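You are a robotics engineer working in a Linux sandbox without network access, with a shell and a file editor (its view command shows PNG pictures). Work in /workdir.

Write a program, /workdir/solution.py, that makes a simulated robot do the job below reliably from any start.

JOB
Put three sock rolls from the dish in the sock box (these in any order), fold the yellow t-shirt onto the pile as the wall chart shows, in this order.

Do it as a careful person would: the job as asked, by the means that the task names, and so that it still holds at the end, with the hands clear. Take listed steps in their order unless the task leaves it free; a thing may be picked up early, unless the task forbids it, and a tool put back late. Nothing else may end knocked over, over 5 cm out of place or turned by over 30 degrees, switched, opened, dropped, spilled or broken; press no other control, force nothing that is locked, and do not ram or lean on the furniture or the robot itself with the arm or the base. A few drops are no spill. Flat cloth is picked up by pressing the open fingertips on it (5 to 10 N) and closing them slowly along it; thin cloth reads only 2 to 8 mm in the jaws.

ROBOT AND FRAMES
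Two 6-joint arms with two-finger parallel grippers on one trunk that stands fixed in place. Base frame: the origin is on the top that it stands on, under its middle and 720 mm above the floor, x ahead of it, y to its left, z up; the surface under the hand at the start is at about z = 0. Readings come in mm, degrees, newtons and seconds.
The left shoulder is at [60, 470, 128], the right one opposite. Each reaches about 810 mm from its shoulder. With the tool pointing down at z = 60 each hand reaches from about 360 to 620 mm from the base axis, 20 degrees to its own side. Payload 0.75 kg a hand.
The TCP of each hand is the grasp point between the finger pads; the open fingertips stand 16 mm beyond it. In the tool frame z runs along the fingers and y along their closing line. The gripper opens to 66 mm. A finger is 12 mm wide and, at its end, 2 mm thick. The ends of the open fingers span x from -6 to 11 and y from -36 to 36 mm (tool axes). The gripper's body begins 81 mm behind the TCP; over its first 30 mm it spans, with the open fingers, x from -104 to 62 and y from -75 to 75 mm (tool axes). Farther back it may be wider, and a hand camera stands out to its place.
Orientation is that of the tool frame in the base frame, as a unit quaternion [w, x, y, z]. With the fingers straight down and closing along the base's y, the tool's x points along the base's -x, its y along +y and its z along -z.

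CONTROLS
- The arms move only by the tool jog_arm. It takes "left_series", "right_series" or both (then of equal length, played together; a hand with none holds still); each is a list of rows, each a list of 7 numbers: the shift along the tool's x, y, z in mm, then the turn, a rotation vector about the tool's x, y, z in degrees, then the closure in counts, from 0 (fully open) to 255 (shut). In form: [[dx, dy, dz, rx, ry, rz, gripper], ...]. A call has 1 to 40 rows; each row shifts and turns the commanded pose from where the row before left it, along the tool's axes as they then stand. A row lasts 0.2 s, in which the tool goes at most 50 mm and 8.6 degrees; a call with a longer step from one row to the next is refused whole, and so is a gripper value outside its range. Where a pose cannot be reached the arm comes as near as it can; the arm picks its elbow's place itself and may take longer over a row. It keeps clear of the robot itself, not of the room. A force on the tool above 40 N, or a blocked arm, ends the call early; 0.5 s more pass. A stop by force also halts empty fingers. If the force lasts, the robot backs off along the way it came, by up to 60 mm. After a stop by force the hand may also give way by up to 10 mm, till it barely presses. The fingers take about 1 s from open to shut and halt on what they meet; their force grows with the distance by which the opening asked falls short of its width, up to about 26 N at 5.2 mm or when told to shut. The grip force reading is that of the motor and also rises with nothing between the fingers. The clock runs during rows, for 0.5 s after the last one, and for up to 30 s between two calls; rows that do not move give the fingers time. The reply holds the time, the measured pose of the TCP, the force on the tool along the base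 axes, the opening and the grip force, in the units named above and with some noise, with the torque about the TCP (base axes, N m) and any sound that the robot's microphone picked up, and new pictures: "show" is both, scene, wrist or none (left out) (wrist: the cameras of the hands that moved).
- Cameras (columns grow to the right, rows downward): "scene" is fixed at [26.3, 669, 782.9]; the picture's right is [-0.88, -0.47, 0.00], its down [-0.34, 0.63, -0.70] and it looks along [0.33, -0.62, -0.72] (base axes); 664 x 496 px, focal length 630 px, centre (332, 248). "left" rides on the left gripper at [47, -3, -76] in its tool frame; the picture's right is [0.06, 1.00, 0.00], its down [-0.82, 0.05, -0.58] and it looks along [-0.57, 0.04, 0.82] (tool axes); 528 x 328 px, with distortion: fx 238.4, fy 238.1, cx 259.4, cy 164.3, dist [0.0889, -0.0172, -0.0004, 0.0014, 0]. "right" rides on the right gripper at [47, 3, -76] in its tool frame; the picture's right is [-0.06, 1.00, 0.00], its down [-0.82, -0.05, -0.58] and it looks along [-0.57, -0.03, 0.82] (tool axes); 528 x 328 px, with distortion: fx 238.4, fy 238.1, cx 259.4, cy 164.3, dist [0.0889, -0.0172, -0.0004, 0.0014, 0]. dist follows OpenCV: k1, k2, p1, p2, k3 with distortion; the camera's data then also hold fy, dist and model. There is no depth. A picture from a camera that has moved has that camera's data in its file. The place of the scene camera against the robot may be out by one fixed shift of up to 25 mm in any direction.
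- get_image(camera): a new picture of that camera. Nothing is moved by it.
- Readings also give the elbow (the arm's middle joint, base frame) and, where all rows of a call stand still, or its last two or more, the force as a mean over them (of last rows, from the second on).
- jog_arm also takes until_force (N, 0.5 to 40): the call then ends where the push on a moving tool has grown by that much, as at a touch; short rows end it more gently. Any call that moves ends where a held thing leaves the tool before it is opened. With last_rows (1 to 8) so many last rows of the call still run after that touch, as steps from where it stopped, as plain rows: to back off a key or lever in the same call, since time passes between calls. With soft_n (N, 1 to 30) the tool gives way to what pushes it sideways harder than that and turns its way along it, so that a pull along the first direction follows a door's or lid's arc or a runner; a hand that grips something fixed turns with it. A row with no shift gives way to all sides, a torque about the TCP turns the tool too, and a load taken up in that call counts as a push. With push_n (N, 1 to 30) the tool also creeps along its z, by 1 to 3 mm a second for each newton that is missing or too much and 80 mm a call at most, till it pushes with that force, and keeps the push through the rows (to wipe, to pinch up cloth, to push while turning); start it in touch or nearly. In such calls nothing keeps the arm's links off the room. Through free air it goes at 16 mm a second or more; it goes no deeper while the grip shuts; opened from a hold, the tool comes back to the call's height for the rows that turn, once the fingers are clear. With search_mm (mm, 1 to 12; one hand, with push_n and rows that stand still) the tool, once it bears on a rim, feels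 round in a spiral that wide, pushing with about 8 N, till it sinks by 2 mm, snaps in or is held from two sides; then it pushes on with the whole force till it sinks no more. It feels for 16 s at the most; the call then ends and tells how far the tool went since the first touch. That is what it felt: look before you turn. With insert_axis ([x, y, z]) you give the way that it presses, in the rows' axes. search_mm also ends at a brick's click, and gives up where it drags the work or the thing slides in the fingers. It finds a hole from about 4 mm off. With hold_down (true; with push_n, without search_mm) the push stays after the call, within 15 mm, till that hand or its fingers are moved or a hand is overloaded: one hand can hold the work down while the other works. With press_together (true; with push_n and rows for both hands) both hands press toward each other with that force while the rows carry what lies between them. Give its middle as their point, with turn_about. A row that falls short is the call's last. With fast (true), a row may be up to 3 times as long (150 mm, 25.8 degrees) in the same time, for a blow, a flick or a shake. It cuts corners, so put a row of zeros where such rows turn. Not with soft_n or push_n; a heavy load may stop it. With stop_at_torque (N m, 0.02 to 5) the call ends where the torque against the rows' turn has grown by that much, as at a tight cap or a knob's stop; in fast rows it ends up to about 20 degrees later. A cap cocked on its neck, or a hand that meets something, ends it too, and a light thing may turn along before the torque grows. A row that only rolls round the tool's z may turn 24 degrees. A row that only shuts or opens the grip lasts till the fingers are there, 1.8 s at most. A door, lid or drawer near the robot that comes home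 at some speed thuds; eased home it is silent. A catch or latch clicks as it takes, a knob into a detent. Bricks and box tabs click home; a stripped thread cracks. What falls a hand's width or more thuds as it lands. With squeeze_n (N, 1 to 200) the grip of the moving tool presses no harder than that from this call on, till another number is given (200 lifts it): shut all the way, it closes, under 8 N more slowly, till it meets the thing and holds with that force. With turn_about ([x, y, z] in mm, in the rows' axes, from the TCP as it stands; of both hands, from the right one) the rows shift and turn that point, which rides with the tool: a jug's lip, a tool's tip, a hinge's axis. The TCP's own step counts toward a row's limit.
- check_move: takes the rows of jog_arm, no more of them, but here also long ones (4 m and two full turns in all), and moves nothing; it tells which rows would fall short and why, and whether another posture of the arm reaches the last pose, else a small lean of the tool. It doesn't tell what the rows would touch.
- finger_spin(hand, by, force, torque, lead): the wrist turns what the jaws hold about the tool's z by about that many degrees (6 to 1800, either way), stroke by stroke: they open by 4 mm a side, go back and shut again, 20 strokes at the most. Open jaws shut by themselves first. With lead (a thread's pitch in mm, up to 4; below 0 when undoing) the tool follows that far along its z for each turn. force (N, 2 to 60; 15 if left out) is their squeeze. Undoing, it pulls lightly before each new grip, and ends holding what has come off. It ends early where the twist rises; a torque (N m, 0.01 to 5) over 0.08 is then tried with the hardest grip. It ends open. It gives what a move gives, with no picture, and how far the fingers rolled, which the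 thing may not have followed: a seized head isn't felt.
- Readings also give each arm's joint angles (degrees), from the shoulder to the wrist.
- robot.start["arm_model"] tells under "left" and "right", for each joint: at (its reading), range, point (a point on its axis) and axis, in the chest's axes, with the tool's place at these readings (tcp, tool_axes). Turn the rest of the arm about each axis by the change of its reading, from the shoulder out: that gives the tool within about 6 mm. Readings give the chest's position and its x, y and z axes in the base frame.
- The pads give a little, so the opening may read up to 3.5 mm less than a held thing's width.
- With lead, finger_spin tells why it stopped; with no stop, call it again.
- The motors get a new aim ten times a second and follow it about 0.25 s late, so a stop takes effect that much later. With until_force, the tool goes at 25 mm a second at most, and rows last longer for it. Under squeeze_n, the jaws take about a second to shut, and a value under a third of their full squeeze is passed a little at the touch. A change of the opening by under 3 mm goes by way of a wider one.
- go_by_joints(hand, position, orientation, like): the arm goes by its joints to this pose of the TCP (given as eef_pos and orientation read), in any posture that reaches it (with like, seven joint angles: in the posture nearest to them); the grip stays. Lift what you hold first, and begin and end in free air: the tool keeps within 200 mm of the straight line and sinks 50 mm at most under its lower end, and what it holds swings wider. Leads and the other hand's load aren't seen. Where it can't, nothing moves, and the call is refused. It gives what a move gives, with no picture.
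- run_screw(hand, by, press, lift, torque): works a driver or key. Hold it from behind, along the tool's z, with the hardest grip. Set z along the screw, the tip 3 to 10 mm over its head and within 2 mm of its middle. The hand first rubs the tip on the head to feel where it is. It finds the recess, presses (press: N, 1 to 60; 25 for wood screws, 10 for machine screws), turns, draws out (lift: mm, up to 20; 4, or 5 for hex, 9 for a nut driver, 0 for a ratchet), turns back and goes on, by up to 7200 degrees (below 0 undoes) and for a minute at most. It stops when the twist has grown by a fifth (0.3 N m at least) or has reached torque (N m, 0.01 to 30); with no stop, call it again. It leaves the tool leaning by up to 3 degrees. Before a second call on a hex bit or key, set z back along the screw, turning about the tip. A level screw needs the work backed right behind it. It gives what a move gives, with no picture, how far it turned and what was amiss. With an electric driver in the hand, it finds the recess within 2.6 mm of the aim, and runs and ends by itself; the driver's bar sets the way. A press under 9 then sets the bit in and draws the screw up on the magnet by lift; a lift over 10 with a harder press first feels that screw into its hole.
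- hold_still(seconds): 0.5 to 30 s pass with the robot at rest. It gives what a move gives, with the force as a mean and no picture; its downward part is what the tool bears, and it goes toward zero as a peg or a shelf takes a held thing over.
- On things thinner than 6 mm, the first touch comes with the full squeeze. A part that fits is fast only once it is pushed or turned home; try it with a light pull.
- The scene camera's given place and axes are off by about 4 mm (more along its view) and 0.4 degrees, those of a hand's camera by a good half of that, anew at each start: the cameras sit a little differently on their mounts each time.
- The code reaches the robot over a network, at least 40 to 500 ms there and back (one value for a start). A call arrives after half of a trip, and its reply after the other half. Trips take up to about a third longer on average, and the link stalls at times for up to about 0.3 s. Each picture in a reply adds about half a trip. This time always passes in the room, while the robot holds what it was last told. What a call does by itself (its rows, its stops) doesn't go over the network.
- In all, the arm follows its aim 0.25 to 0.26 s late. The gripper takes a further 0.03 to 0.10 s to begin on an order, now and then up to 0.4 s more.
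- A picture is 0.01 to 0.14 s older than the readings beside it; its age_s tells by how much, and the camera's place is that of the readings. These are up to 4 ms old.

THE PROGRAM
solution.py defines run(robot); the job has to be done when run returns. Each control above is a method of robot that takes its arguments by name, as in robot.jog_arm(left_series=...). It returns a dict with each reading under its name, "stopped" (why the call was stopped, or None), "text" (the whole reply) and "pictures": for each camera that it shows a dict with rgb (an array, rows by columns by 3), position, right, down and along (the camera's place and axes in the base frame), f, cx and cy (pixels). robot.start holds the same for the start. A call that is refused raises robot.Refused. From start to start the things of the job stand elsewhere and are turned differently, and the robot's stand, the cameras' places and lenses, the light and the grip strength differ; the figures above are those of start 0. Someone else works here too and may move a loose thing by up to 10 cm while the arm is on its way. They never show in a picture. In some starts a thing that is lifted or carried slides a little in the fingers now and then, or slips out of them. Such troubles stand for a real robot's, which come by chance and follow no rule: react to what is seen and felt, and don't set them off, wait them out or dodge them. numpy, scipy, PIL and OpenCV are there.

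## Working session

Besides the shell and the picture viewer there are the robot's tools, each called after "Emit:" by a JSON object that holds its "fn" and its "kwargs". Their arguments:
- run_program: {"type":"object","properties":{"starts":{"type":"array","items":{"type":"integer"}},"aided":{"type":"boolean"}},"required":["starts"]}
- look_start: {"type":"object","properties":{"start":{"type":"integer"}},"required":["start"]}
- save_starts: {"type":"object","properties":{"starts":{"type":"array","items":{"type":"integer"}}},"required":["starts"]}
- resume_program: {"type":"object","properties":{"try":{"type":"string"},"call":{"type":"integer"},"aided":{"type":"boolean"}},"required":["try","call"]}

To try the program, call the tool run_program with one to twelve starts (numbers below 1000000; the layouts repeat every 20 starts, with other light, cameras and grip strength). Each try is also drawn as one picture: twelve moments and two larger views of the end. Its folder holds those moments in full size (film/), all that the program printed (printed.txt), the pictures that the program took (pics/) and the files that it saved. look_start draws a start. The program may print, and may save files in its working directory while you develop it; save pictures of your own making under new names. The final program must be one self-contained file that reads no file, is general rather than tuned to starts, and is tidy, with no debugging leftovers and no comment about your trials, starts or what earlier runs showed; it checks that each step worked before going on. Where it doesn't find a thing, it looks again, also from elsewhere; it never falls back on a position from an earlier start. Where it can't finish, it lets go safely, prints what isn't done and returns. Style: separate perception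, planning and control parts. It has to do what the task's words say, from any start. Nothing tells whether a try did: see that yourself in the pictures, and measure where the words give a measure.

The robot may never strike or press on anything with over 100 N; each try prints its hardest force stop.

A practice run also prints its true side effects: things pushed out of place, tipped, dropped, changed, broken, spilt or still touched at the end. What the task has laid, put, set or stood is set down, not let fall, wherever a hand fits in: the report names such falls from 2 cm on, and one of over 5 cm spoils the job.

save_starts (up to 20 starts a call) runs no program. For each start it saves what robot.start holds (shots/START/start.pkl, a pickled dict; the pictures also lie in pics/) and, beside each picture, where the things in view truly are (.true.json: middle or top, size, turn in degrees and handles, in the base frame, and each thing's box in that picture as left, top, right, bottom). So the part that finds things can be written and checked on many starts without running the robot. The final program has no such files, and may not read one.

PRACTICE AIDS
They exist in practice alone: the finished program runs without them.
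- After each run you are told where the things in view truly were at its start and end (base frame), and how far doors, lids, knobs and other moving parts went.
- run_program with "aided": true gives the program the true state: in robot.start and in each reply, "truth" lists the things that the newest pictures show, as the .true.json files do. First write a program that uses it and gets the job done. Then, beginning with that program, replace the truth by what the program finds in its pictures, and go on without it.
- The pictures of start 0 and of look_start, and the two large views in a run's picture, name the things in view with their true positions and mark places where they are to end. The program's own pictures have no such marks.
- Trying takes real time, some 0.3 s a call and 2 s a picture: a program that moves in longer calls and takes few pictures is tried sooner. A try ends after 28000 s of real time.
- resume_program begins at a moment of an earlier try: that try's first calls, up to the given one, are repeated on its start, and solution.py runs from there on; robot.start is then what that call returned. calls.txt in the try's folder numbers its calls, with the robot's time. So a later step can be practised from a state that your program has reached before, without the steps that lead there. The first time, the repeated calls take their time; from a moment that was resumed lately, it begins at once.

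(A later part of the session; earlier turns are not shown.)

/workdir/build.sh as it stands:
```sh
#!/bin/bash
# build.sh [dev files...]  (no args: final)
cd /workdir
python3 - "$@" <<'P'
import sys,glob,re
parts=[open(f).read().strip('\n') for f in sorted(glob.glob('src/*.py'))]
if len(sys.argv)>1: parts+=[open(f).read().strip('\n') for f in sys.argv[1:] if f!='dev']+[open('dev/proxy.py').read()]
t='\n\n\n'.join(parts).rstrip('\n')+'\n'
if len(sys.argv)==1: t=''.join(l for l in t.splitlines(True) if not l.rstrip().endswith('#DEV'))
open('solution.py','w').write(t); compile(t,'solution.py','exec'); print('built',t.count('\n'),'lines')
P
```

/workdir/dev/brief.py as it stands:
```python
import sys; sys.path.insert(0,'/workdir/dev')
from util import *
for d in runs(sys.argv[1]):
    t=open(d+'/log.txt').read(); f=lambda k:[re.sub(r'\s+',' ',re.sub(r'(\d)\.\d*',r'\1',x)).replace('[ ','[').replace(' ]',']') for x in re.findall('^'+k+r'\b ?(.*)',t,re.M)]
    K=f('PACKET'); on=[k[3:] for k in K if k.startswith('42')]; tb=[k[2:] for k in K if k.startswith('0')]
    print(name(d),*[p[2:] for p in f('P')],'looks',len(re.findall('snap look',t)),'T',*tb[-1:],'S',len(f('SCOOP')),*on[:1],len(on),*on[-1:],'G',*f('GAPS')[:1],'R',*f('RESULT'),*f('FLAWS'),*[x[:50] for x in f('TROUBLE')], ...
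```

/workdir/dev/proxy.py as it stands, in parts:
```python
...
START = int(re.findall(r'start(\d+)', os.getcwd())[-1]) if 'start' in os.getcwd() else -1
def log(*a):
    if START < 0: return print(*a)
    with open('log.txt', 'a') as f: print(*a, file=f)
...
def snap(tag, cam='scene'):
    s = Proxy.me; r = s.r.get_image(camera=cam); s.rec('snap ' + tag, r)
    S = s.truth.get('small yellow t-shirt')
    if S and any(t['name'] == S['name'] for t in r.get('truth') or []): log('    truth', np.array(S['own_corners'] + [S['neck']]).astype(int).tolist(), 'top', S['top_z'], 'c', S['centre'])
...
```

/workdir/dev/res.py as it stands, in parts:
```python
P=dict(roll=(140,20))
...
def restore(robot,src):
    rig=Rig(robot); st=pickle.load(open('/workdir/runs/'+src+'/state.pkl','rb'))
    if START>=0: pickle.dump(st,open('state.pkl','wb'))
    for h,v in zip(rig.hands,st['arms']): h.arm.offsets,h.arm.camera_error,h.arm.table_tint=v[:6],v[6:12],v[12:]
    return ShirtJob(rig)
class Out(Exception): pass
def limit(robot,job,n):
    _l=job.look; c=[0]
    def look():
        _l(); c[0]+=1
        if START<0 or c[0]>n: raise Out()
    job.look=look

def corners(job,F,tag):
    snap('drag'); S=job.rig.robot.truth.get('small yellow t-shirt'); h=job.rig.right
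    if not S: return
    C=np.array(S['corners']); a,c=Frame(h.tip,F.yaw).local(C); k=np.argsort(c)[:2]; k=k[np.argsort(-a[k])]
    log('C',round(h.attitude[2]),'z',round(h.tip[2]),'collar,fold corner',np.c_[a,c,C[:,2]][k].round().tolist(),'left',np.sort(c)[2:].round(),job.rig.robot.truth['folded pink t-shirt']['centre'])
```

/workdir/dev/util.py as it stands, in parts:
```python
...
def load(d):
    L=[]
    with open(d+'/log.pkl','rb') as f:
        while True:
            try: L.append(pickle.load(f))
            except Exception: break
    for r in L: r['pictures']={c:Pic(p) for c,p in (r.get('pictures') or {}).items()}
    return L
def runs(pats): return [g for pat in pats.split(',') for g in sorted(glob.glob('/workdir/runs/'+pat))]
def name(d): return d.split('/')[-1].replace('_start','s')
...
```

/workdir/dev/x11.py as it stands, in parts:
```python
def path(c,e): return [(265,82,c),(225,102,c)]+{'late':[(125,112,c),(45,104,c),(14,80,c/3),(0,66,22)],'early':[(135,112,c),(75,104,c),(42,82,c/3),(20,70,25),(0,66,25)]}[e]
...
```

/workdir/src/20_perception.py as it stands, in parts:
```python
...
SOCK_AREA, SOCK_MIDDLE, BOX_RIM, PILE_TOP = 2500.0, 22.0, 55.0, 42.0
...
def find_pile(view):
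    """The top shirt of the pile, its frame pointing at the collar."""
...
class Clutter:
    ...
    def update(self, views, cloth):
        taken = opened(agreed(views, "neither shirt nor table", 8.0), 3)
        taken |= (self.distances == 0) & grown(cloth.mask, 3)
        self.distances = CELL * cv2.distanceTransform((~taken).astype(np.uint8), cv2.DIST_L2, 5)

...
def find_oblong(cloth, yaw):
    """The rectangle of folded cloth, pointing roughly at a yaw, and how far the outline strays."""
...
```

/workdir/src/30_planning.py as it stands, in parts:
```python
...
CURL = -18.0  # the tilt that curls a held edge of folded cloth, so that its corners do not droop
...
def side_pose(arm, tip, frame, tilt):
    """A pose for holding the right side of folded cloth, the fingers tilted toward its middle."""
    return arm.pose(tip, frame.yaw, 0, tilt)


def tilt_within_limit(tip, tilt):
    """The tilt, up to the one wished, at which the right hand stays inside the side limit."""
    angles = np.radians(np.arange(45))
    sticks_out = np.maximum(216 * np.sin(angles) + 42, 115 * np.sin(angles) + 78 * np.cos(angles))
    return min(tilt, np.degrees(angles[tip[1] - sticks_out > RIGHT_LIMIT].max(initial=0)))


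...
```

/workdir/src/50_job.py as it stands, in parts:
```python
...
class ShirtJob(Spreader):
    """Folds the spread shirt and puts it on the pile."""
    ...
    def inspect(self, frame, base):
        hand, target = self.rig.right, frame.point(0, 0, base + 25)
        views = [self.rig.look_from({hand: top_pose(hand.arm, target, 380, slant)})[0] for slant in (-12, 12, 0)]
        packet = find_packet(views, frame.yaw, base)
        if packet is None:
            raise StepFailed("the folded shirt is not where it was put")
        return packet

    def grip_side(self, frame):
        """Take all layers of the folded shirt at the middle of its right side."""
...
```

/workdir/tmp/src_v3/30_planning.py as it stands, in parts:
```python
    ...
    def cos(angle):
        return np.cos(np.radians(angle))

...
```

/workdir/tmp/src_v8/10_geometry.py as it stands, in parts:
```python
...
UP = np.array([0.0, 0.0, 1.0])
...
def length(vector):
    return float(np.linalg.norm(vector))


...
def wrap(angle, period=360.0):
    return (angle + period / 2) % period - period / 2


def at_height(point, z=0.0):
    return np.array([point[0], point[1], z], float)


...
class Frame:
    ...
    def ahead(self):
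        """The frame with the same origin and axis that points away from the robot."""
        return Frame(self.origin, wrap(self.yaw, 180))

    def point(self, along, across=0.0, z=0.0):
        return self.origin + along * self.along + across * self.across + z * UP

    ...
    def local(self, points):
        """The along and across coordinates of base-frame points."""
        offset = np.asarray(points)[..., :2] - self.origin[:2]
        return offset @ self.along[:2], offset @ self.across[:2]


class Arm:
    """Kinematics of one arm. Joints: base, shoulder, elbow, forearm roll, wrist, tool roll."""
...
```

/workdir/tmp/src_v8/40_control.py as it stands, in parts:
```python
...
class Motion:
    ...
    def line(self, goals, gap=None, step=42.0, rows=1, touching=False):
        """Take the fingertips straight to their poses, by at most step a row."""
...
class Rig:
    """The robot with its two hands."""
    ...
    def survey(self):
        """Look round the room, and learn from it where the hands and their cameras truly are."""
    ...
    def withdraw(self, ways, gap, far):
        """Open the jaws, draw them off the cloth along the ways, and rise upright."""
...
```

```bash
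cd /workdir && cat > dev/slide.py <<'E'
"""slide.py runs: how far the pink one slid, and the yellow one's edges against it"""
import sys; sys.path.insert(0,'/workdir/dev')
from util import *
for d in runs(sys.argv[1]):
    L=load(d); T={}; p0=None
    for r in L:
        if 'scoop' in r['tag']: p0=T.get('folded pink t-shirt')
        for t in r.get('truth') or []: T[t['name']]=t
    if not p0: print(name(d),'-'); continue
    y=T['small yellow t-shirt']; p=T['folded pink t-shirt']; t=open(d+'/log.txt').read()
    def loc(P,p): a=np.radians(p['yaw']+90); return (np.array(P)[...,:2]-p['centre'][:2])@np.array([[np.cos(a),np.sin(a)],[-np.sin(a),np.cos(a)]]).T
    C=loc(y['corners'],p); C=C[np.lexsort((-C[:,0],C[:,1]<0))]
    print(name(d),*re.findall(r'^P . (.*)',t,re.M),'head',round(p0['yaw']+90),'slid',loc(p['centre'],p0).round(),round(p['yaw']-p0['yaw']),'left',C[:2,1].round(),'right',C[2:,1].round(),'back',C[1::2,0].round(),'neck',loc(y['neck'],p).round(),'top',y['top_z'],*re.findall(r'^RESULT (.*)',t,re.M)[-1:])
E
python3 dev/slide.py '030_*,031_*'
```

```text
030s1282 -12 late head -3 slid [ 0. -5.] 1 left [117.  99.] right [-85. -76.] back [-103. -104.] neck [120.  10.] top 76.0 [8.  2.  1.3 0. ]
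030s1310 -24 late head 19 slid [-0. -3.] 0 left [124. 108.] right [-76. -85.] back [-117. -110.] neck [106.  20.] top 73.0 [-2.2  8.5  2.9  0. ]
030s1335 -12 early head 22 slid [0. 0.] 0 left [ 93. 108.] right [-91. -77.] back [ -93. -105.] neck [112. -10.] top 76.0 [ 6.5  3.2 -5.3  0. ]
030s1359 -24 early head 19 slid [  2. -11.] 2 left [109. 103.] right [-81. -79.] back [-120. -107.] neck [98.  5.] top 77.0 [-1.9 -0.4  3.9  0. ]
030s1374 -12 late head -31 slid [ 0. -4.] 1 left [ 95. 101.] right [-85. -84.] back [-105. -102.] neck [109. -11.] top 78.0 [ 7.   0.7 -0.6  0. ]
030s1387 -24 late head -12 slid [ 0. -7.] 1 left [106. 105.] right [-86. -77.] back [-111. -118.] neck [100.   7.] top 74.0 [-2.6 -1.7  0.1  0. ]
030s1408 -12 early head -23 slid [ -0. -17.] 1 left [124. 132.] right [-57. -72.] back [ -97. -111.] neck [111.  27.] top 75.0 [  2.2   5.8  -1.2 316. ]
030s1425 -24 early head -1 slid [ 0. -3.] 1 left [97. 97.] right [-86. -80.] back [-114. -114.] neck [100.   6.] top 75.0 [-1.4  1.5  1.2  0. ]
030s1457 -12 late head -15 slid [0. 0.] 0 left [104.  89.] right [ -86. -101.] back [-111. -106.] neck [114.   7.] top 74.0 [ 4.7 -1.1  3.2  0. ]
030s1462 -24 late head -3 slid [  1. -12.] 2 left [119. 123.] right [-94. -75.] back [-101.  -92.] neck [120.  33.] top 75.0 [  8.3   4.2   0.3 384. ]
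030s1494 -12 early head -31 slid [ 0. -4.] 1 left [95. 98.] right [-83. -91.] back [-98. -98.] neck [115.  -4.] top 80.0 [10.4 -3.5  0.9  0. ]
030s1510 -24 early head 19 slid [0. 0.] 0 left [103.  93.] right [-78. -80.] back [-116. -112.] neck [104.  16.] top 74.0 [-3.1  6.8  2.8  0. ]
031s1520 head -12 slid [ -0. -12.] 1 left [106.  94.] right [-75. -89.] back [-115. -102.] neck [105.   9.] top 79.0 [ 0.6 -4.8  5.   0. ]
031s1541 head 18 slid [0. 0.] 0 left [103. 102.] right [-90. -84.] back [-104. -113.] neck [106.   6.] top 78.0 [ 5.1  2.7 -2.3  0. ]
031s1563 head -5 slid [ 1. -4.] 1 left [ 93. 100.] right [-90. -84.] back [-115. -111.] neck [101.   5.] top 73.0 [-2.5 -1.8  0.7  0. ]
031s1584 head -14 slid [ 1. -4.] 1 left [101.  94.] right [-84. -93.] back [-115. -109.] neck [108.   2.] top 81.0 [ 1.2 -2.7  2.1  0. ]
031s1606 head 7 slid [  1. -10.] 2 left [113. 101.] right [-76. -88.] back [-115. -114.] neck [102.  18.] top 75.0 [-0.5 -6.5  4.2  0. ]
031s1629 head -16 slid [  2. -17.] 5 left [109. 126.] right [-62. -66.] back [ -98. -119.] neck [102.  24.] top 72.0 [  0.3   0.    0.1 208. ]
031s1651 head 14 slid [  3. -20.] 6 left [113. 133.] right [-85. -75.] back [-105. -120.] neck [105.   4.] top 72.0 [ 0.7 -4.3  2.3  0. ]
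031s1672 head -17 slid [  2. -17.] 5 left [114. 114.] right [-83. -72.] back [-123. -113.] neck [100.   9.] top 72.0 [-4.8 -5.5  4.6  0. ]
031s1693 head 1 slid [0. 0.] 0 left [98. 88.] right [-84. -85.] back [-118. -121.] neck [103.   4.] top 75.0 [-3.8 -1.8  0.6  0. ]
031s1716 head 10 slid [  1. -18.] 3 left [111. 126.] right [-72. -68.] back [ -96. -107.] neck [106.  22.] top 78.0 [ 3.5 -1.6  0.7  0. ]
031s1738 head -4 slid [  1. -14.] 1 left [105. 119.] right [-78. -68.] back [-103. -115.] neck [102.  10.] top 75.0 [ 2.2  1.6 -3.2  0. ]
031s1742 head -3 slid [ 0. -3.] 1 left [ 83. 106.] right [-96. -86.] back [-100. -103.] neck [116.  -6.] top 77.0 [ 7.  -3.9 -3.5  0. ]
```

```bash
cd /workdir && sed -n 263,284p runs/031_start1651/log.txt | cut -c1-150; sed -n '218,228p' runs/031_start1651/calls.txt | cut -c1-100
cat > dev/x12.py <<'E'
c=CURL
PATHS=dict(
 A=[(265,82,c),(225,104,c),(150,122,c),(100,140,c),(70,140,c),(40,122,c/3),(15,95,20),(0,66,25)],
 B=[(265,82,c),(225,104,c),(160,135,c),(110,165,c),(70,160,c),(35,132,c/3),(12,98,20),(0,66,25)],
 C=[(265,82,c),(225,104,c),(160,150,c),(110,190,c),(70,182,c),(35,150,c/3),(12,110,20),(0,66,25)])
def dragging_path(pile, hold):
    off_the_arm = np.clip(240 - length(pile.origin - at_height(Arm(-1).shoulder)), 0, 6)
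    end = pile.point(hold[0] + off_the_arm, hold[1] - P.get('over',6))
    back = pile.across - pile.along * (hold[0] + 2) / 100
    return [(end + to_go * back + z * UP, tilt) for to_go, z, tilt in P['path']]
def stack(self, packet, pile):
    rig, hand, frame, pile = self.rig, self.rig.right, packet.frame.ahead(), pile.frame.ahead()
    self.grip_side(frame)
    curled = side_pose(hand.arm, at_height(hand.tip, 50) - 10 * frame.across, frame, P['path'][0][2])
    motion = rig.motion([hand]).line({hand: curled})
    for k,(tip, tilt) in enumerate(dragging_path(pile, frame.local(hand.tip))):
        motion.line({hand: side_pose(hand.arm, tip, pile, tilt_within_limit(tip, tilt))}, step=22)
        if P.get('watch') and k>1: motion.run(); corners(self, pile, tilt); motion = rig.motion([hand])
    motion.run()
    rig.withdraw({hand: -pile.across}, 28, 12)
ShirtJob.stack=stack
E
cat > dev/x13.py <<'E'
def run(robot):
    P.update(watch=1,path=PATHS['B'])
    job=restore(robot,'031_start1651'); job.look(); F=find_oblong(job.cloth,10)[0].frame
    packet,pile=job.inspect(F,0),job.find_pile(); job.stack(packet,pile)
    packet=job.inspect(pile.frame,PILE_TOP)
    log("RESULT", np.array([*pile.frame.local(packet.frame.origin), wrap(packet.frame.yaw - pile.frame.yaw), packet.bare])); snap('end')
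E
./build.sh dev/res.py dev/x12.py dev/x13.py
```

```text
204 approach.settle r3 t385.2 real1941  | l [208 223 623] e[ 1 -3  2] F[-1 -1 -1] w64.4 | r [239 -72  71] e[ 2 -1 -4] F[-2 -7  1] w64.0
205 line_up.slide r38 t393.4 real2083  | l [208 223 622] e[ 1 -3  2] F[-2  0  0] w64.4 | r [269 -70  77] e[-1  0 -3] F[ 0  1 -3] w64.0
206 slide.look r22 t398.4 real2089  | l [208 223 622] e[ 1 -3  2] F[-1  0  0] w64.4 | r [ 202 -218  622] e[-5  8  1] F[3 3 7] w64.0
207 slide.look img  
208 slide.look img  
209 snap look  
    truth [[303, -19, 10], [327, -91, 8], [294, -121, 15], [296, -76, 23], [381, -51, 2]] top 35.0 c [260.0, -75.0, 12.0]
OBLONG [268.7 -68.8] [ 16.6 234.3 197.9   9.4 -18.1]
210 fold_and_stack.inspect r12 t401.9 real2094  | l [208 223 622] e[ 1 -3  2] F[0 1 0] w64.4 | r [262 -25 304] e[-4  5 -2] F[ 0 -1  2] w64.0
211 fold_and_stack.inspect img  
212 fold_and_stack.inspect r3 t403.2 real2096  | l [208 223 622] e[ 1 -3  2] F[-2 -1 -1] w64.4 | r [255  52 281] e[-5  6 -3] F[ -4 -10  -7] w64.0
213 fold_and_stack.inspect img  
214 fold_and_stack.inspect r3 t404.6 real2098  | l [208 223 622] e[ 1 -3  2] F[ 0  0 -1] w64.4 | r [260  -5 298] e[-4  6 -4] F[4 7 4] w64.0
215 fold_and_stack.inspect img  
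OBLONG [268.8 -70. ] [ 17.9 231.9 200.1  10.9 -18.3]
PACKET 0 [231.9 200.1  10.9  95.6  37.5  21.8   3.5 -12. ]
216 fold_and_stack.find_pile r13 t408.3 real2103  | l [208 223 622] e[ 1 -3  2] F[ 0  0 -1] w64.4 | r [ 417 -390  439] e[-3  3  2] F[ 2  1 -3] w64.0
217 fold_and_stack.find_pile img  
218 fold_and_stack.find_pile r5 t410.1 real2106  | l [208 223 622] e[ 1 -3  2] F[-1 -1 -1] w64.4 | r [ 348 -426  341] e[-2  4  1] F[ 4 -1  4] w64.0
219 fold_and_stack.find_pile img  
pile [ 298.2 -462.7    0. ] 13.983199246003494 (np.float64(226.17216227055522), np.float64(188.95674619141388))
220 approach.settle r25 t415.9 real2111  | l [208 223 622] e[ 2 -3  2] F[1 0 0] w64.4 | r [ 293 -155   67] e[-1  0  1] F[1 1 3] w42.0
218 410.1 s jog_arm
219 410.2 s get_image
220 415.9 s jog_arm
221 417.3 s jog_arm
222 419.3 s jog_arm
223 420.5 s jog_arm
224 422.9 s jog_arm
225 423.8 s jog_arm
226 431.5 s jog_arm
227 433.5 s jog_arm
228 438.7 s jog_arm
built 1865 lines
```

Emit:
{"fn": "resume_program", "kwargs": {"try": "031_start1651", "call": 206, "aided": true}}

```text
start 1651: the program ran to its end; ended at 446 s after 39 calls; force stops 0; side effects: none; picture: runs/032_start1651/film.png
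truly, at the start (base frame, mm): sock roll middle [429.0, 328.0, 22.0], turned -93.0 degrees; sock box top [285.0, 333.0, 4.0], turned -88.0 degrees; sock roll middle [425.0, 257.0, 22.0], turned -86.0 degrees; sock roll middle [432.0, 400.0, 22.0], turned -100.0 degrees; small yellow t-shirt middle [288.0, -51.0, 32.0], its own corners (two of the hem, then the upper outer ends) [[209.0, -55.0, 1.0], [281.0, -47.0, 1.0], [337.0, -149.0, 1.0], [233.0, 26.0, 1.0]], the middle of its top edge [372.0, -73.0, 5.0], 21% lying open; folded pink t-shirt middle [301.0, -461.0, 31.0], turned -76.0 degrees; folded blue t-shirt middle [314.0, -460.0, 10.0], turned -79.0 degrees; sock box middle [285.0, 333.0, 28.0], turned -88.0 degrees; dish middle [429.0, 328.0, 8.0], turned -93.0 degrees
truly, at the end (base frame, mm): sock roll middle [283.0, 276.0, 22.0], turned -88.0 degrees; sock box top [285.0, 333.0, 4.0], turned -88.0 degrees; sock roll middle [283.0, 333.0, 22.0], turned -88.0 degrees; sock roll middle [281.0, 386.0, 22.0], turned -89.0 degrees; small yellow t-shirt middle [294.0, -468.0, 54.0], its own corners (two of the hem, then the upper outer ends) [[338.0, -395.0, 48.0], [359.0, -494.0, 50.0], [326.0, -522.0, 52.0], [346.0, -465.0, 65.0]], the middle of its top edge [401.0, -455.0, 43.0], 31% lying open; folded pink t-shirt middle [301.0, -461.0, 31.0], turned -76.0 degrees; folded blue t-shirt middle [314.0, -460.0, 10.0], turned -79.0 degrees
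```

```bash
cd /workdir && grep -E "^(C|P|RESULT|PACKET|SCOOP) " runs/032_*/log.txt; python3 dev/slide.py '032_*'; python3 dev/show.py '032_*' 4 0.7 'scene:snap (drag|end)' 'right:inspect.*:-1:'
```

```text
PACKET 0 [232.5 199.6  11.3  95.7  37.1  22.3   3.1 -10. ]
SCOOP 7.6 [  1.4 -73.5]
C -18 z 130 collar,fold corner [[104.0, -44.0, 87.0], [-99.0, -33.0, 143.0]] left [ 79. 100.] [301.0, -461.0, 31.0]
C -18 z 160 collar,fold corner [[103.0, -37.0, 111.0], [-102.0, -29.0, 171.0]] left [ 85. 100.] [301.0, -461.0, 31.0]
C -18 z 155 collar,fold corner [[90.0, -45.0, 147.0], [-102.0, -27.0, 163.0]] left [123. 132.] [301.0, -461.0, 31.0]
C -6 z 126 collar,fold corner [[89.0, -44.0, 108.0], [-98.0, -34.0, 123.0]] left [149. 153.] [301.0, -461.0, 31.0]
C 18 z 93 collar,fold corner [[86.0, -34.0, 60.0], [-95.0, -35.0, 73.0]] left [173. 173.] [301.0, -461.0, 31.0]
C 10 z 62 collar,fold corner [[98.0, -19.0, 54.0], [-100.0, -31.0, 52.0]] left [179. 179.] [301.0, -461.0, 31.0]
PACKET 42.0 [219.8 204.4  18.6  96.   41.   22.8   3.1  -8. ]
RESULT [  2.9  -4.8   0.1 100. ]
032s1651 head 14 slid [0. 0.] 0 left [100. 100.] right [ -98. -111.] back [-107. -102.] neck [ 98. -18.] top 86.0 [  2.9  -4.8   0.1 100. ]
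8
```

View /workdir/tmp/m.png

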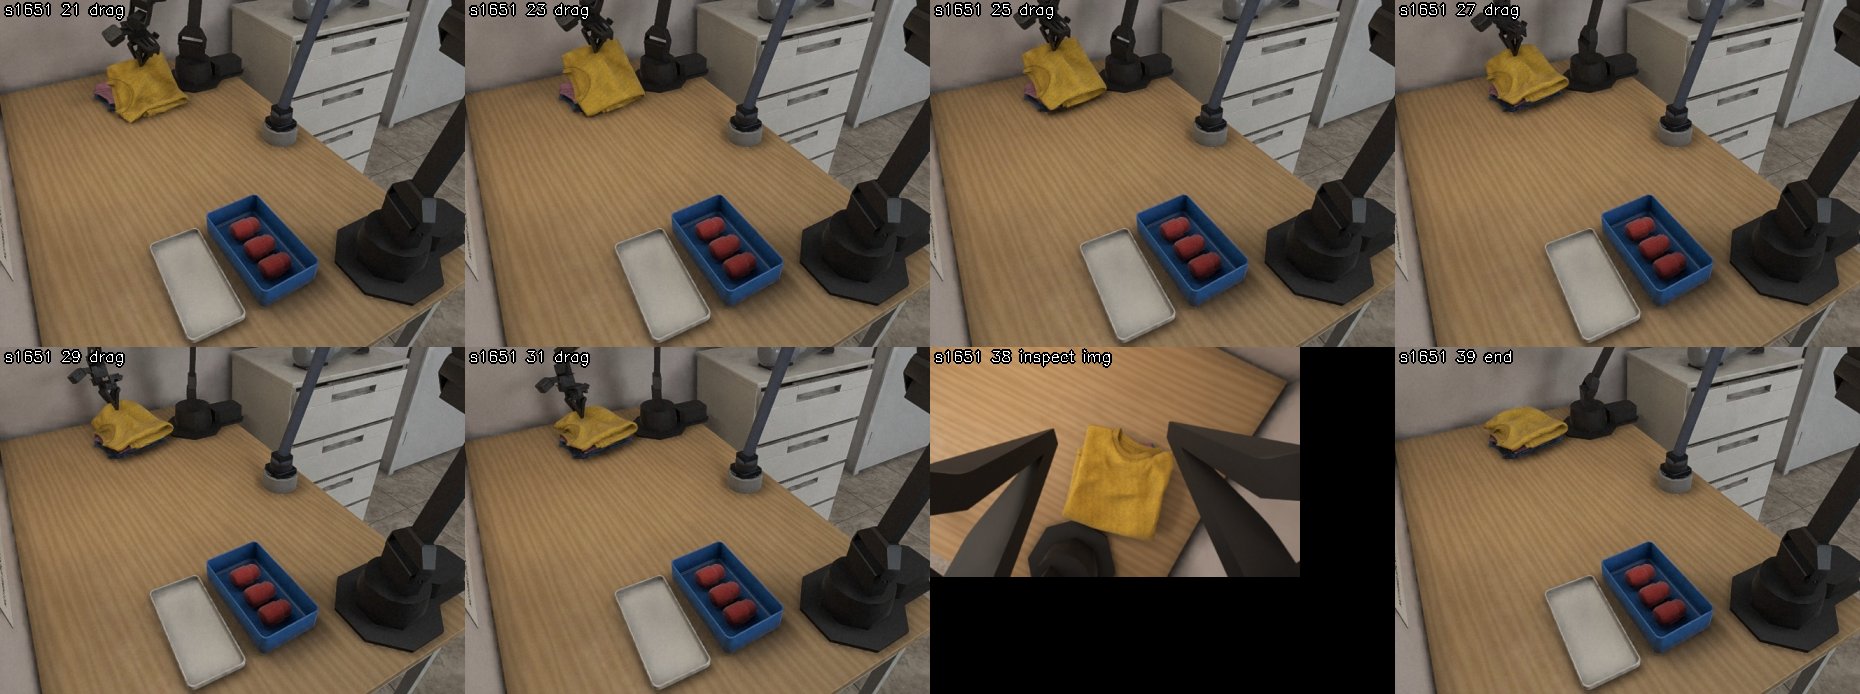

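```bash
cd /workdir && cat > dev/x11.py <<'E'
PATHS['M']=[(265,82,c),(225,104,c),(160,122,c),(110,150,c),(70,146,c),(38,118,c/3),(16,88,25),(0,66,25)]
PATHS['A']=[(265,82,c),(225,104,c),(160,118,c),(110,136,c),(70,132,c),(38,106,c/3),(16,80,25),(0,66,25)]
def run(robot):
    k='AMB'[abs(START)//20%3]; P.update(path=PATHS[k],over=5); log('P',0,k)
    rig=Rig(robot); rig.survey(); job=ShirtJob(rig); job.out_of_time=True
    if START>=0: limit(robot,job,11)
    try: job.run()
    except (StepFailed,Out) as t: print(t)
E
./build.sh dev/res.py dev/x12.py dev/x11.py; python3 -c "
L=[2,5,7,8,10,13,14,15,17,19,2,8]
S=[1760+20*i+l for i,l in enumerate(L)]; print(S,[s//20%3 for s in S])"
```

```text
built 1867 lines
[1762, 1785, 1807, 1828, 1850, 1873, 1894, 1915, 1937, 1959, 1962, 1988] [1, 2, 0, 1, 2, 0, 1, 2, 0, 1, 2, 0]
```

Emit:
{"fn": "run_program", "kwargs": {"starts": [1762,1785,1807,1828,1850,1873,1894,1915,1937,1959,1962,1988], "aided": true}}

```text
start 1762: the program ran to its end; ended at 423 s after 188 calls; force stops 0; side effects: none; picture: runs/033_start1762/film.png
truly, at the start (base frame, mm): sock roll middle [430.0, 243.0, 22.0], turned -92.0 degrees; sock box top [285.0, 340.0, 4.0], turned -90.0 degrees; sock roll middle [442.0, 314.0, 22.0], turned -99.0 degrees; sock roll middle [454.0, 385.0, 22.0], turned -106.0 degrees; small yellow t-shirt middle [282.0, -69.0, 32.0], its own corners (two of the hem, then the upper outer ends) [[361.0, -65.0, 1.0], [289.0, -73.0, 1.0], [233.0, 29.0, 1.0], [337.0, -146.0, 1.0]], the middle of its top edge [198.0, -47.0, 5.0], 20% lying open; folded pink t-shirt middle [282.0, -434.0, 31.0], turned -93.0 degrees; sock box middle [285.0, 340.0, 28.0], turned -90.0 degrees; folded blue t-shirt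 middle [287.0, -448.0, 10.0], turned -97.0 degrees; dish middle [442.0, 314.0, 8.0], turned -99.0 degrees
truly, at the end (base frame, mm): sock roll middle [430.0, 243.0, 22.0], turned -92.0 degrees; sock box top [285.0, 340.0, 4.0], turned -90.0 degrees; sock roll middle [442.0, 314.0, 22.0], turned -99.0 degrees; sock roll middle [454.0, 385.0, 22.0], turned -106.0 degrees; small yellow t-shirt middle [278.0, -382.0, 40.0], its own corners (two of the hem, then the upper outer ends) [[285.0, -244.0, 7.0], [327.0, -301.0, 18.0], [285.0, -528.0, 48.0], [334.0, -316.0, 18.0]], the middle of its top edge [399.0, -430.0, 42.0], 37% lying open; folded pink t-shirt middle [282.0, -434.0, 31.0], turned -93.0 degrees; folded blue t-shirt middle [287.0, -448.0, 10.0], turned -97.0 degrees
its length is off, its width is off, its collar is not in the middle on top, it lies askew, it is off the pile's edges

start 1785: the program ran to its end; ended at 297 s after 165 calls; force stops 0; side effects: none; picture: runs/033_start1785/film.png
truly, at the start (base frame, mm): sock roll middle [448.0, 243.0, 22.0], turned -82.0 degrees; sock box top [274.0, 333.0, 4.0], turned -86.0 degrees; sock roll middle [447.0, 315.0, 22.0], turned -89.0 degrees; sock roll middle [446.0, 387.0, 22.0], turned -96.0 degrees; small yellow t-shirt middle [282.0, -69.0, 32.0], its own corners (two of the hem, then the upper outer ends) [[361.0, -65.0, 1.0], [289.0, -73.0, 1.0], [233.0, 29.0, 1.0], [337.0, -146.0, 1.0]], the middle of its top edge [198.0, -47.0, 5.0], 20% lying open; folded pink t-shirt middle [374.0, -440.0, 31.0], turned -91.0 degrees; folded blue t-shirt middle [384.0, -450.0, 10.0], turned -94.0 degrees; sock box middle [274.0, 333.0, 28.0], turned -86.0 degrees;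 dish middle [447.0, 315.0, 8.0], turned -89.0 degrees
truly, at the end (base frame, mm): sock roll middle [448.0, 243.0, 22.0], turned -82.0 degrees; sock box top [274.0, 333.0, 4.0], turned -86.0 degrees; sock roll middle [447.0, 315.0, 22.0], turned -89.0 degrees; sock roll middle [446.0, 387.0, 22.0], turned -96.0 degrees; small yellow t-shirt middle [366.0, -443.0, 54.0], its own corners (two of the hem, then the upper outer ends) [[444.0, -403.0, 51.0], [418.0, -500.0, 58.0], [391.0, -479.0, 61.0], [389.0, -387.0, 51.0]], the middle of its top edge [475.0, -456.0, 43.0], 29% lying open; folded pink t-shirt middle [374.0, -440.0, 31.0], turned -91.0 degrees; folded blue t-shirt middle [384.0, -450.0, 10.0], turned -94.0 degrees

start 1807: the program ran to its end; ended at 312 s after 167 calls; force stops 0; side effects: none; picture: runs/033_start1807/film.png
truly, at the start (base frame, mm): sock roll middle [454.0, 394.0, 22.0], turned -107.0 degrees; sock box top [270.0, 338.0, 4.0], turned -93.0 degrees; sock roll middle [430.0, 252.0, 22.0], turned -93.0 degrees; sock roll middle [442.0, 323.0, 22.0], turned -100.0 degrees; small yellow t-shirt middle [282.0, -69.0, 32.0], its own corners (two of the hem, then the upper outer ends) [[361.0, -65.0, 1.0], [289.0, -73.0, 1.0], [233.0, 29.0, 1.0], [337.0, -146.0, 1.0]], the middle of its top edge [198.0, -47.0, 5.0], 20% lying open; folded pink t-shirt middle [382.0, -448.0, 31.0], turned -102.0 degrees; folded blue t-shirt middle [390.0, -461.0, 10.0], turned -105.0 degrees; sock box middle [270.0, 338.0, 28.0], turned -93.0 degrees; dish middle [442.0, 323.0, 8.0], turned -100.0 degrees
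truly, at the end (base frame, mm): sock roll middle [454.0, 394.0, 22.0], turned -107.0 degrees; sock box top [270.0, 338.0, 4.0], turned -93.0 degrees; sock roll middle [430.0, 252.0, 22.0], turned -93.0 degrees; sock roll middle [442.0, 323.0, 22.0], turned -100.0 degrees; small yellow t-shirt middle [370.0, -448.0, 55.0], its own corners (two of the hem, then the upper outer ends) [[466.0, -441.0, 52.0], [438.0, -473.0, 52.0], [369.0, -515.0, 57.0], [372.0, -384.0, 51.0]], the middle of its top edge [485.0, -471.0, 43.0], 29% lying open; folded pink t-shirt middle [382.0, -448.0, 31.0], turned -102.0 degrees; folded blue t-shirt middle [390.0, -461.0, 10.0], turned -105.0 degrees

start 1828: the program ran to its end; ended at 279 s after 159 calls; force stops 0; side effects: none; picture: runs/033_start1828/film.png
truly, at the start (base frame, mm): sock roll middle [463.0, 388.0, 22.0], turned -100.0 degrees; sock box top [278.0, 325.0, 4.0], turned -92.0 degrees; sock roll middle [460.0, 317.0, 22.0], turned -93.0 degrees; sock roll middle [456.0, 245.0, 22.0], turned -86.0 degrees; small yellow t-shirt middle [282.0, -69.0, 32.0], its own corners (two of the hem, then the upper outer ends) [[361.0, -65.0, 1.0], [289.0, -73.0, 1.0], [233.0, 29.0, 1.0], [337.0, -146.0, 1.0]], the middle of its top edge [198.0, -47.0, 5.0], 20% lying open; folded pink t-shirt middle [397.0, -453.0, 31.0], turned -113.0 degrees; folded blue t-shirt middle [402.0, -460.0, 10.0], turned -116.0 degrees; sock box middle [278.0, 325.0, 28.0], turned -92.0 degrees; dish middle [460.0, 317.0, 8.0], turned -93.0 degrees
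truly, at the end (base frame, mm): sock roll middle [463.0, 388.0, 22.0], turned -100.0 degrees; sock box top [278.0, 325.0, 4.0], turned -92.0 degrees; sock roll middle [460.0, 317.0, 22.0], turned -93.0 degrees; sock roll middle [456.0, 245.0, 22.0], turned -86.0 degrees; small yellow t-shirt middle [386.0, -458.0, 54.0], its own corners (two of the hem, then the upper outer ends) [[472.0, -452.0, 51.0], [438.0, -511.0, 50.0], [386.0, -521.0, 50.0], [427.0, -417.0, 51.0]], the middle of its top edge [492.0, -500.0, 43.0], 29% lying open; folded pink t-shirt middle [397.0, -453.0, 31.0], turned -113.0 degrees; folded blue t-shirt middle [402.0, -460.0, 10.0], turned -116.0 degrees

start 1850: the program ran to its end; ended at 356 s after 179 calls; force stops 0; side effects: none; picture: runs/033_start1850/film.png
truly, at the start (base frame, mm): sock roll middle [444.0, 334.0, 22.0], turned -102.0 degrees; sock box top [285.0, 340.0, 4.0], turned -90.0 degrees; sock roll middle [430.0, 263.0, 22.0], turned -95.0 degrees; sock roll middle [459.0, 404.0, 22.0], turned -109.0 degrees; small yellow t-shirt middle [282.0, -69.0, 32.0], its own corners (two of the hem, then the upper outer ends) [[361.0, -65.0, 1.0], [289.0, -73.0, 1.0], [233.0, 29.0, 1.0], [337.0, -146.0, 1.0]], the middle of its top edge [198.0, -47.0, 5.0], 20% lying open; folded pink t-shirt middle [352.0, -449.0, 31.0], turned -71.0 degrees; folded blue t-shirt middle [365.0, -450.0, 10.0], turned -74.0 degrees; sock box middle [285.0, 340.0, 28.0], turned -90.0 degrees; dish middle [444.0, 334.0, 8.0], turned -102.0 degrees
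truly, at the end (base frame, mm): sock roll middle [444.0, 334.0, 22.0], turned -102.0 degrees; sock box top [285.0, 340.0, 4.0], turned -90.0 degrees; sock roll middle [430.0, 263.0, 22.0], turned -95.0 degrees; sock roll middle [459.0, 404.0, 22.0], turned -109.0 degrees; small yellow t-shirt middle [341.0, -450.0, 55.0], its own corners (two of the hem, then the upper outer ends) [[393.0, -353.0, 49.0], [402.0, -469.0, 50.0], [383.0, -491.0, 55.0], [325.0, -380.0, 59.0]], the middle of its top edge [446.0, -416.0, 43.0], 31% lying open; folded pink t-shirt middle [352.0, -449.0, 31.0], turned -71.0 degrees; folded blue t-shirt middle [365.0, -450.0, 10.0], turned -74.0 degrees

start 1873: the program ran to its end; ended at 366 s after 176 calls; force stops 0; side effects: none; picture: runs/033_start1873/film.png
truly, at the start (base frame, mm): sock roll middle [430.0, 248.0, 22.0], turned -84.0 degrees; sock box top [284.0, 287.0, 4.0], turned -88.0 degrees; sock roll middle [431.0, 320.0, 22.0], turned -91.0 degrees; sock roll middle [432.0, 392.0, 22.0], turned -98.0 degrees; small yellow t-shirt middle [282.0, -69.0, 32.0], its own corners (two of the hem, then the upper outer ends) [[361.0, -65.0, 1.0], [289.0, -73.0, 1.0], [233.0, 29.0, 1.0], [337.0, -146.0, 1.0]], the middle of its top edge [198.0, -47.0, 5.0], 20% lying open; folded pink t-shirt middle [432.0, -445.0, 31.0], turned -89.0 degrees; folded blue t-shirt middle [443.0, -453.0, 10.0], turned -92.0 degrees; dish middle [431.0, 320.0, 8.0], turned -91.0 degrees; sock box middle [284.0, 287.0, 28.0], turned -88.0 degrees
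truly, at the end (base frame, mm): sock roll middle [430.0, 248.0, 22.0], turned -84.0 degrees; sock box top [284.0, 287.0, 4.0], turned -88.0 degrees; sock roll middle [431.0, 320.0, 22.0], turned -91.0 degrees; sock roll middle [432.0, 392.0, 22.0], turned -98.0 degrees; small yellow t-shirt middle [454.0, -64.0, 5.0], its own corners (two of the hem, then the upper outer ends) [[243.0, 109.0, 12.0], [228.0, -190.0, 7.0], [538.0, -250.0, 1.0], [539.0, 79.0, 5.0]], the middle of its top edge [637.0, -82.0, 3.0], 88% lying open

start 1894: the program ran to its end; ended at 393 s after 171 calls; force stops 1, the hardest at 40 N; side effects: none; picture: runs/033_start1894/film.png
truly, at the start (base frame, mm): sock roll middle [450.0, 327.0, 22.0], turned -97.0 degrees; sock box top [289.0, 328.0, 4.0], turned -91.0 degrees; sock roll middle [442.0, 255.0, 22.0], turned -90.0 degrees; sock roll middle [459.0, 398.0, 22.0], turned -104.0 degrees; small yellow t-shirt middle [282.0, -69.0, 32.0], its own corners (two of the hem, then the upper outer ends) [[361.0, -65.0, 1.0], [289.0, -73.0, 1.0], [233.0, 29.0, 1.0], [337.0, -146.0, 1.0]], the middle of its top edge [198.0, -47.0, 5.0], 20% lying open; folded pink t-shirt middle [402.0, -434.0, 31.0], turned -121.0 degrees; folded blue t-shirt middle [405.0, -442.0, 10.0], turned -123.0 degrees; sock box middle [289.0, 328.0, 28.0], turned -91.0 degrees; dish middle [450.0, 327.0, 8.0], turned -97.0 degrees
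truly, at the end (base frame, mm): sock roll middle [450.0, 327.0, 22.0], turned -97.0 degrees; sock box top [289.0, 328.0, 4.0], turned -91.0 degrees; sock roll middle [442.0, 255.0, 22.0], turned -90.0 degrees; sock roll middle [459.0, 398.0, 22.0], turned -104.0 degrees; small yellow t-shirt middle [409.0, -367.0, 39.0], its own corners (two of the hem, then the upper outer ends) [[472.0, -235.0, 16.0], [509.0, -340.0, 23.0], [418.0, -435.0, 48.0], [431.0, -269.0, 14.0]], the middle of its top edge [478.0, -469.0, 43.0], 36% lying open; folded pink t-shirt middle [402.0, -434.0, 31.0], turned -121.0 degrees; folded blue t-shirt middle [405.0, -442.0, 10.0], turned -123.0 degrees
its length is off, its width is off, it is not square, something sticks out, its collar is not in the middle on top, it lies askew, it is off the pile's edges

start 1915: the program ran to its end; ended at 312 s after 168 calls; force stops 0; side effects: none; picture: runs/033_start1915/film.png
truly, at the start (base frame, mm): sock roll middle [452.0, 256.0, 22.0], turned -85.0 degrees; sock box top [284.0, 330.0, 4.0], turned -97.0 degrees; sock roll middle [457.0, 400.0, 22.0], turned -99.0 degrees; sock roll middle [454.0, 328.0, 22.0], turned -92.0 degrees; small yellow t-shirt middle [282.0, -69.0, 32.0], its own corners (two of the hem, then the upper outer ends) [[361.0, -65.0, 1.0], [289.0, -73.0, 1.0], [233.0, 29.0, 1.0], [337.0, -146.0, 1.0]], the middle of its top edge [198.0, -47.0, 5.0], 20% lying open; folded pink t-shirt middle [295.0, -441.0, 31.0], turned -68.0 degrees; folded blue t-shirt middle [308.0, -444.0, 10.0], turned -70.0 degrees; sock box middle [284.0, 330.0, 28.0], turned -97.0 degrees; dish middle [454.0, 328.0, 8.0], turned -92.0 degrees
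truly, at the end (base frame, mm): sock roll middle [452.0, 256.0, 22.0], turned -85.0 degrees; sock box top [284.0, 330.0, 4.0], turned -97.0 degrees; sock roll middle [457.0, 400.0, 22.0], turned -99.0 degrees; sock roll middle [454.0, 328.0, 22.0], turned -92.0 degrees; small yellow t-shirt middle [294.0, -443.0, 55.0], its own corners (two of the hem, then the upper outer ends) [[343.0, -382.0, 49.0], [354.0, -458.0, 51.0], [345.0, -494.0, 51.0], [315.0, -374.0, 52.0]], the middle of its top edge [398.0, -403.0, 43.0], 30% lying open; folded pink t-shirt middle [295.0, -441.0, 31.0], turned -68.0 degrees; folded blue t-shirt middle [308.0, -444.0, 10.0], turned -70.0 degrees

start 1937: the program ran to its end; ended at 315 s after 163 calls; force stops 0; side effects: none; picture: runs/033_start1937/film.png
truly, at the start (base frame, mm): sock roll middle [446.0, 257.0, 22.0], turned -89.0 degrees; sock box top [273.0, 311.0, 4.0], turned -99.0 degrees; sock roll middle [453.0, 329.0, 22.0], turned -96.0 degrees; sock roll middle [461.0, 400.0, 22.0], turned -103.0 degrees; small yellow t-shirt middle [282.0, -69.0, 32.0], its own corners (two of the hem, then the upper outer ends) [[361.0, -65.0, 1.0], [289.0, -73.0, 1.0], [233.0, 29.0, 1.0], [337.0, -146.0, 1.0]], the middle of its top edge [198.0, -47.0, 5.0], 20% lying open; folded pink t-shirt middle [410.0, -452.0, 31.0], turned -105.0 degrees; folded blue t-shirt middle [417.0, -463.0, 10.0], turned -108.0 degrees; sock box middle [273.0, 311.0, 28.0], turned -99.0 degrees; dish middle [453.0, 329.0, 8.0], turned -96.0 degrees
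truly, at the end (base frame, mm): sock roll middle [446.0, 257.0, 22.0], turned -89.0 degrees; sock box top [273.0, 311.0, 4.0], turned -99.0 degrees; sock roll middle [453.0, 329.0, 22.0], turned -96.0 degrees; sock roll middle [461.0, 400.0, 22.0], turned -103.0 degrees; small yellow t-shirt middle [399.0, -452.0, 55.0], its own corners (two of the hem, then the upper outer ends) [[468.0, -435.0, 48.0], [448.0, -466.0, 58.0], [414.0, -538.0, 58.0], [447.0, -419.0, 54.0]], the middle of its top edge [510.0, -485.0, 43.0], 29% lying open; folded pink t-shirt middle [410.0, -452.0, 31.0], turned -105.0 degrees; folded blue t-shirt middle [417.0, -463.0, 10.0], turned -108.0 degrees

start 1959: the program ran to its end; ended at 334 s after 172 calls; force stops 0; side effects: none; picture: runs/033_start1959/film.png
truly, at the start (base frame, mm): sock roll middle [448.0, 328.0, 22.0], turned -84.0 degrees; sock box top [275.0, 291.0, 4.0], turned -99.0 degrees; sock roll middle [455.0, 256.0, 22.0], turned -77.0 degrees; sock roll middle [441.0, 400.0, 22.0], turned -91.0 degrees; small yellow t-shirt middle [282.0, -69.0, 32.0], its own corners (two of the hem, then the upper outer ends) [[361.0, -65.0, 1.0], [289.0, -73.0, 1.0], [233.0, 29.0, 1.0], [337.0, -146.0, 1.0]], the middle of its top edge [198.0, -47.0, 5.0], 20% lying open; folded pink t-shirt middle [405.0, -439.0, 31.0], turned -71.0 degrees; folded blue t-shirt middle [419.0, -440.0, 10.0], turned -74.0 degrees; sock box middle [275.0, 291.0, 28.0], turned -99.0 degrees; dish middle [448.0, 328.0, 8.0], turned -84.0 degrees
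truly, at the end (base frame, mm): sock roll middle [448.0, 328.0, 22.0], turned -84.0 degrees; sock box top [275.0, 291.0, 4.0], turned -99.0 degrees; sock roll middle [455.0, 256.0, 22.0], turned -77.0 degrees; sock roll middle [441.0, 400.0, 22.0], turned -91.0 degrees; small yellow t-shirt middle [396.0, -442.0, 54.0], its own corners (two of the hem, then the upper outer ends) [[444.0, -388.0, 51.0], [461.0, -447.0, 52.0], [428.0, -468.0, 55.0], [422.0, -380.0, 57.0]], the middle of its top edge [513.0, -426.0, 43.0], 30% lying open; folded pink t-shirt middle [405.0, -439.0, 31.0], turned -71.0 degrees; folded blue t-shirt middle [419.0, -440.0, 10.0], turned -74.0 degrees

start 1962: the program ran to its end; ended at 318 s after 165 calls; force stops 0; side effects: none; picture: runs/033_start1962/film.png
truly, at the start (base frame, mm): sock roll middle [430.0, 243.0, 22.0], turned -92.0 degrees; sock box top [285.0, 340.0, 4.0], turned -90.0 degrees; sock roll middle [442.0, 314.0, 22.0], turned -99.0 degrees; sock roll middle [454.0, 385.0, 22.0], turned -106.0 degrees; small yellow t-shirt middle [282.0, -69.0, 32.0], its own corners (two of the hem, then the upper outer ends) [[361.0, -65.0, 1.0], [289.0, -73.0, 1.0], [233.0, 29.0, 1.0], [337.0, -146.0, 1.0]], the middle of its top edge [198.0, -47.0, 5.0], 20% lying open; folded pink t-shirt middle [282.0, -434.0, 31.0], turned -93.0 degrees; sock box middle [285.0, 340.0, 28.0], turned -90.0 degrees; folded blue t-shirt middle [287.0, -448.0, 10.0], turned -97.0 degrees; dish middle [442.0, 314.0, 8.0], turned -99.0 degrees
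truly, at the end (base frame, mm): sock roll middle [430.0, 243.0, 22.0], turned -92.0 degrees; sock box top [285.0, 340.0, 4.0], turned -90.0 degrees; sock roll middle [442.0, 314.0, 22.0], turned -99.0 degrees; sock roll middle [454.0, 385.0, 22.0], turned -106.0 degrees; small yellow t-shirt middle [275.0, -439.0, 54.0], its own corners (two of the hem, then the upper outer ends) [[345.0, -402.0, 51.0], [337.0, -466.0, 50.0], [318.0, -498.0, 51.0], [286.0, -380.0, 50.0]], the middle of its top edge [390.0, -432.0, 43.0], 28% lying open; folded pink t-shirt middle [282.0, -434.0, 31.0], turned -93.0 degrees; folded blue t-shirt middle [287.0, -448.0, 10.0], turned -97.0 degrees

start 1988: the program ran to its end; ended at 332 s after 163 calls; force stops 0; side effects: none; picture: runs/033_start1988/film.png
truly, at the start (base frame, mm): sock roll middle [463.0, 388.0, 22.0], turned -100.0 degrees; sock box top [278.0, 325.0, 4.0], turned -92.0 degrees; sock roll middle [460.0, 317.0, 22.0], turned -93.0 degrees; sock roll middle [456.0, 245.0, 22.0], turned -86.0 degrees; small yellow t-shirt middle [282.0, -69.0, 32.0], its own corners (two of the hem, then the upper outer ends) [[361.0, -65.0, 1.0], [289.0, -73.0, 1.0], [233.0, 29.0, 1.0], [337.0, -146.0, 1.0]], the middle of its top edge [198.0, -47.0, 5.0], 20% lying open; folded pink t-shirt middle [397.0, -453.0, 31.0], turned -113.0 degrees; folded blue t-shirt middle [402.0, -460.0, 10.0], turned -116.0 degrees; sock box middle [278.0, 325.0, 28.0], turned -92.0 degrees; dish middle [460.0, 317.0, 8.0], turned -93.0 degrees
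truly, at the end (base frame, mm): sock roll middle [463.0, 388.0, 22.0], turned -100.0 degrees; sock box top [278.0, 325.0, 4.0], turned -92.0 degrees; sock roll middle [460.0, 317.0, 22.0], turned -93.0 degrees; sock roll middle [456.0, 245.0, 22.0], turned -86.0 degrees; small yellow t-shirt middle [384.0, -454.0, 54.0], its own corners (two of the hem, then the upper outer ends) [[457.0, -458.0, 51.0], [428.0, -489.0, 52.0], [377.0, -519.0, 51.0], [425.0, -418.0, 51.0]], the middle of its top edge [494.0, -496.0, 43.0], 30% lying open; folded pink t-shirt middle [397.0, -453.0, 31.0], turned -113.0 degrees; folded blue t-shirt middle [402.0, -460.0, 10.0], turned -116.0 degrees
```

```bash
cd /workdir && python3 dev/brief.py '033_*'; python3 dev/slide.py '033_*'; python3 dev/stages2.py '033_*' 9 2>/dev/null
```

```text
033s1762 M looks 6 T [229 201 9 96 34 24 2 -8] S 1 [183 243 20 93 39 18 0 10] 5 [187 247 13 92 32 17 0 -14] G R [24 29 23 5136] ['its length is off', 'its width is off', 'its collar is not in the middle on top', 'it lies askew', "it is off the pile's edges"]
033s1785 B looks 6 T [224 184 12 97 41 30 3 0] S 1 [214 191 12 98 49 30 3 -2] 2 [215 191 11 98 36 28 3 -4] G R [1 -1 -2 0] []
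033s1807 A looks 6 T [218 182 10 98 37 25 1 2] S 1 [213 190 8 98 36 25 2 2] 2 [213 191 8 97 34 24 3 2] G R [1 -2 2 0] []
033s1828 M looks 6 T [219 179 10 98 40 24 3 2] S 1 [215 185 10 99 40 26 3 2] 2 [217 185 8 99 32 26 3 2] G R [2 -6 1 0] []
033s1850 B looks 8 T [226 189 10 91 42 27 0 4] S 1 [217 198 13 97 36 27 3 4] 1 [217 198 13 97 36 27 3 4] G R [0 0 -2 0] []
033s1873 A looks 12 T S 0 0 G R the hold has slipped there is no room to take hold of the shirt
033s1894 M looks 6 T [228 189 14 95 42 27 3 8] S 1 [155 284 47 91 40 22 0 -12] 3 [157 293 45 88 30 21 0 4] G R [5 55 11 5440] ['its length is off', 'its width is off', 'it is not square', 'something sticks out', 'its collar is not in the middle on top', 'it lies askew', "it is off the pile's edges"]
033s1915 B looks 6 T [225 181 9 97 34 28 2 2] S 1 [221 188 11 98 36 25 3 2] 2 [224 189 10 97 32 27 2 4] G R [7 -1 -0 0] []
033s1937 A looks 6 T [223 181 12 98 39 27 3 -4] S 1 [219 188 10 98 43 27 2 -4] 2 [218 188 10 99 36 26 3 -4] G R [0 -1 3 0] []
033s1959 M looks 6 T [229 180 13 97 40 25 3 -10] S 1 [219 189 10 97 41 27 3 -6] 3 [221 189 8 96 36 27 3 -6] G R [1 -0 -6 0] []
033s1962 B looks 6 T [228 180 15 96 36 27 2 8] S 1 [214 186 10 99 39 28 2 8] 2 [219 186 7 98 33 27 3 6] G R [2 -3 4 0] []
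033s1988 A looks 6 T [222 182 8 98 35 24 3 0] S 1 [221 190 12 98 38 26 3 -2] 2 [221 189 10 99 32 26 4 0] G R [0 -4 2 0] []
033s1762 M head -3 slid [0. 0.] 0 left [225. 109.] right [ -36. -100.] back [-125.   -1.] neck [117.  10.] top 76.0 [  24.4   29.3   23.9 5136. ]
033s1785 B head -1 slid [0. 0.] 0 left [83. 96.] right [-107.  -92.] back [-101. -106.] neck [101. -14.] top 78.0 [ 1.8 -1.4 -2.5  0. ]
033s1807 A head -12 slid [0. 0.] 0 left [97. 87.] right [-87. -89.] back [-111. -105.] neck [106.  -1.] top 79.0 [ 1.6 -2.4  2.4  0. ]
033s1828 M head -23 slid [0. 0.] 0 left [88. 82.] right [ -94. -101.] back [-106.  -98.] neck [106.  -6.] top 73.0 [ 2.7 -6.7  1.5  0. ]
033s1850 B head 19 slid [0. 0.] 0 left [ 95. 100.] right [-98. -89.] back [-102. -111.] neck [100.   1.] top 81.0 [ 0.3  0.4 -2.3  0. ]
033s1873 -
033s1894 M head -31 slid [0. 0.] 0 left [237. 127.] right [-41. -90.] back [-140.   20.] neck [83.  9.] top 75.0 [   5.9   55.7   11.7 5440. ]
033s1915 B head 22 slid [0. 0.] 0 left [100.  92.] right [-80. -95.] back [-102. -105.] neck [110.  -3.] top 74.0 [ 7.1 -1.  -0.2  0. ]
033s1937 A head -15 slid [0. 0.] 0 left [104.  83.] right [-89. -96.] back [-113. -101.] neck [105.  -6.] top 79.0 [ 0.1 -1.5  3.4  0. ]
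033s1959 M head 19 slid [0. 0.] 0 left [ 84. 103.] right [-108.  -78.] back [ -96. -115.] neck [106. -23.] top 76.0 [ 1.5 -0.9 -6.4  0. ]
033s1962 B head -3 slid [0. 0.] 0 left [103.  78.] right [ -74. -108.] back [-116.  -91.] neck [108.   8.] top 75.0 [ 2.  -3.5  4.4  0. ]
033s1988 A head -23 slid [0. 0.] 0 left [96. 83.] right [ -97. -103.] back [-118. -105.] neck [106.  -2.] top 76.0 [ 0.5 -4.6  2.3  0. ]
```

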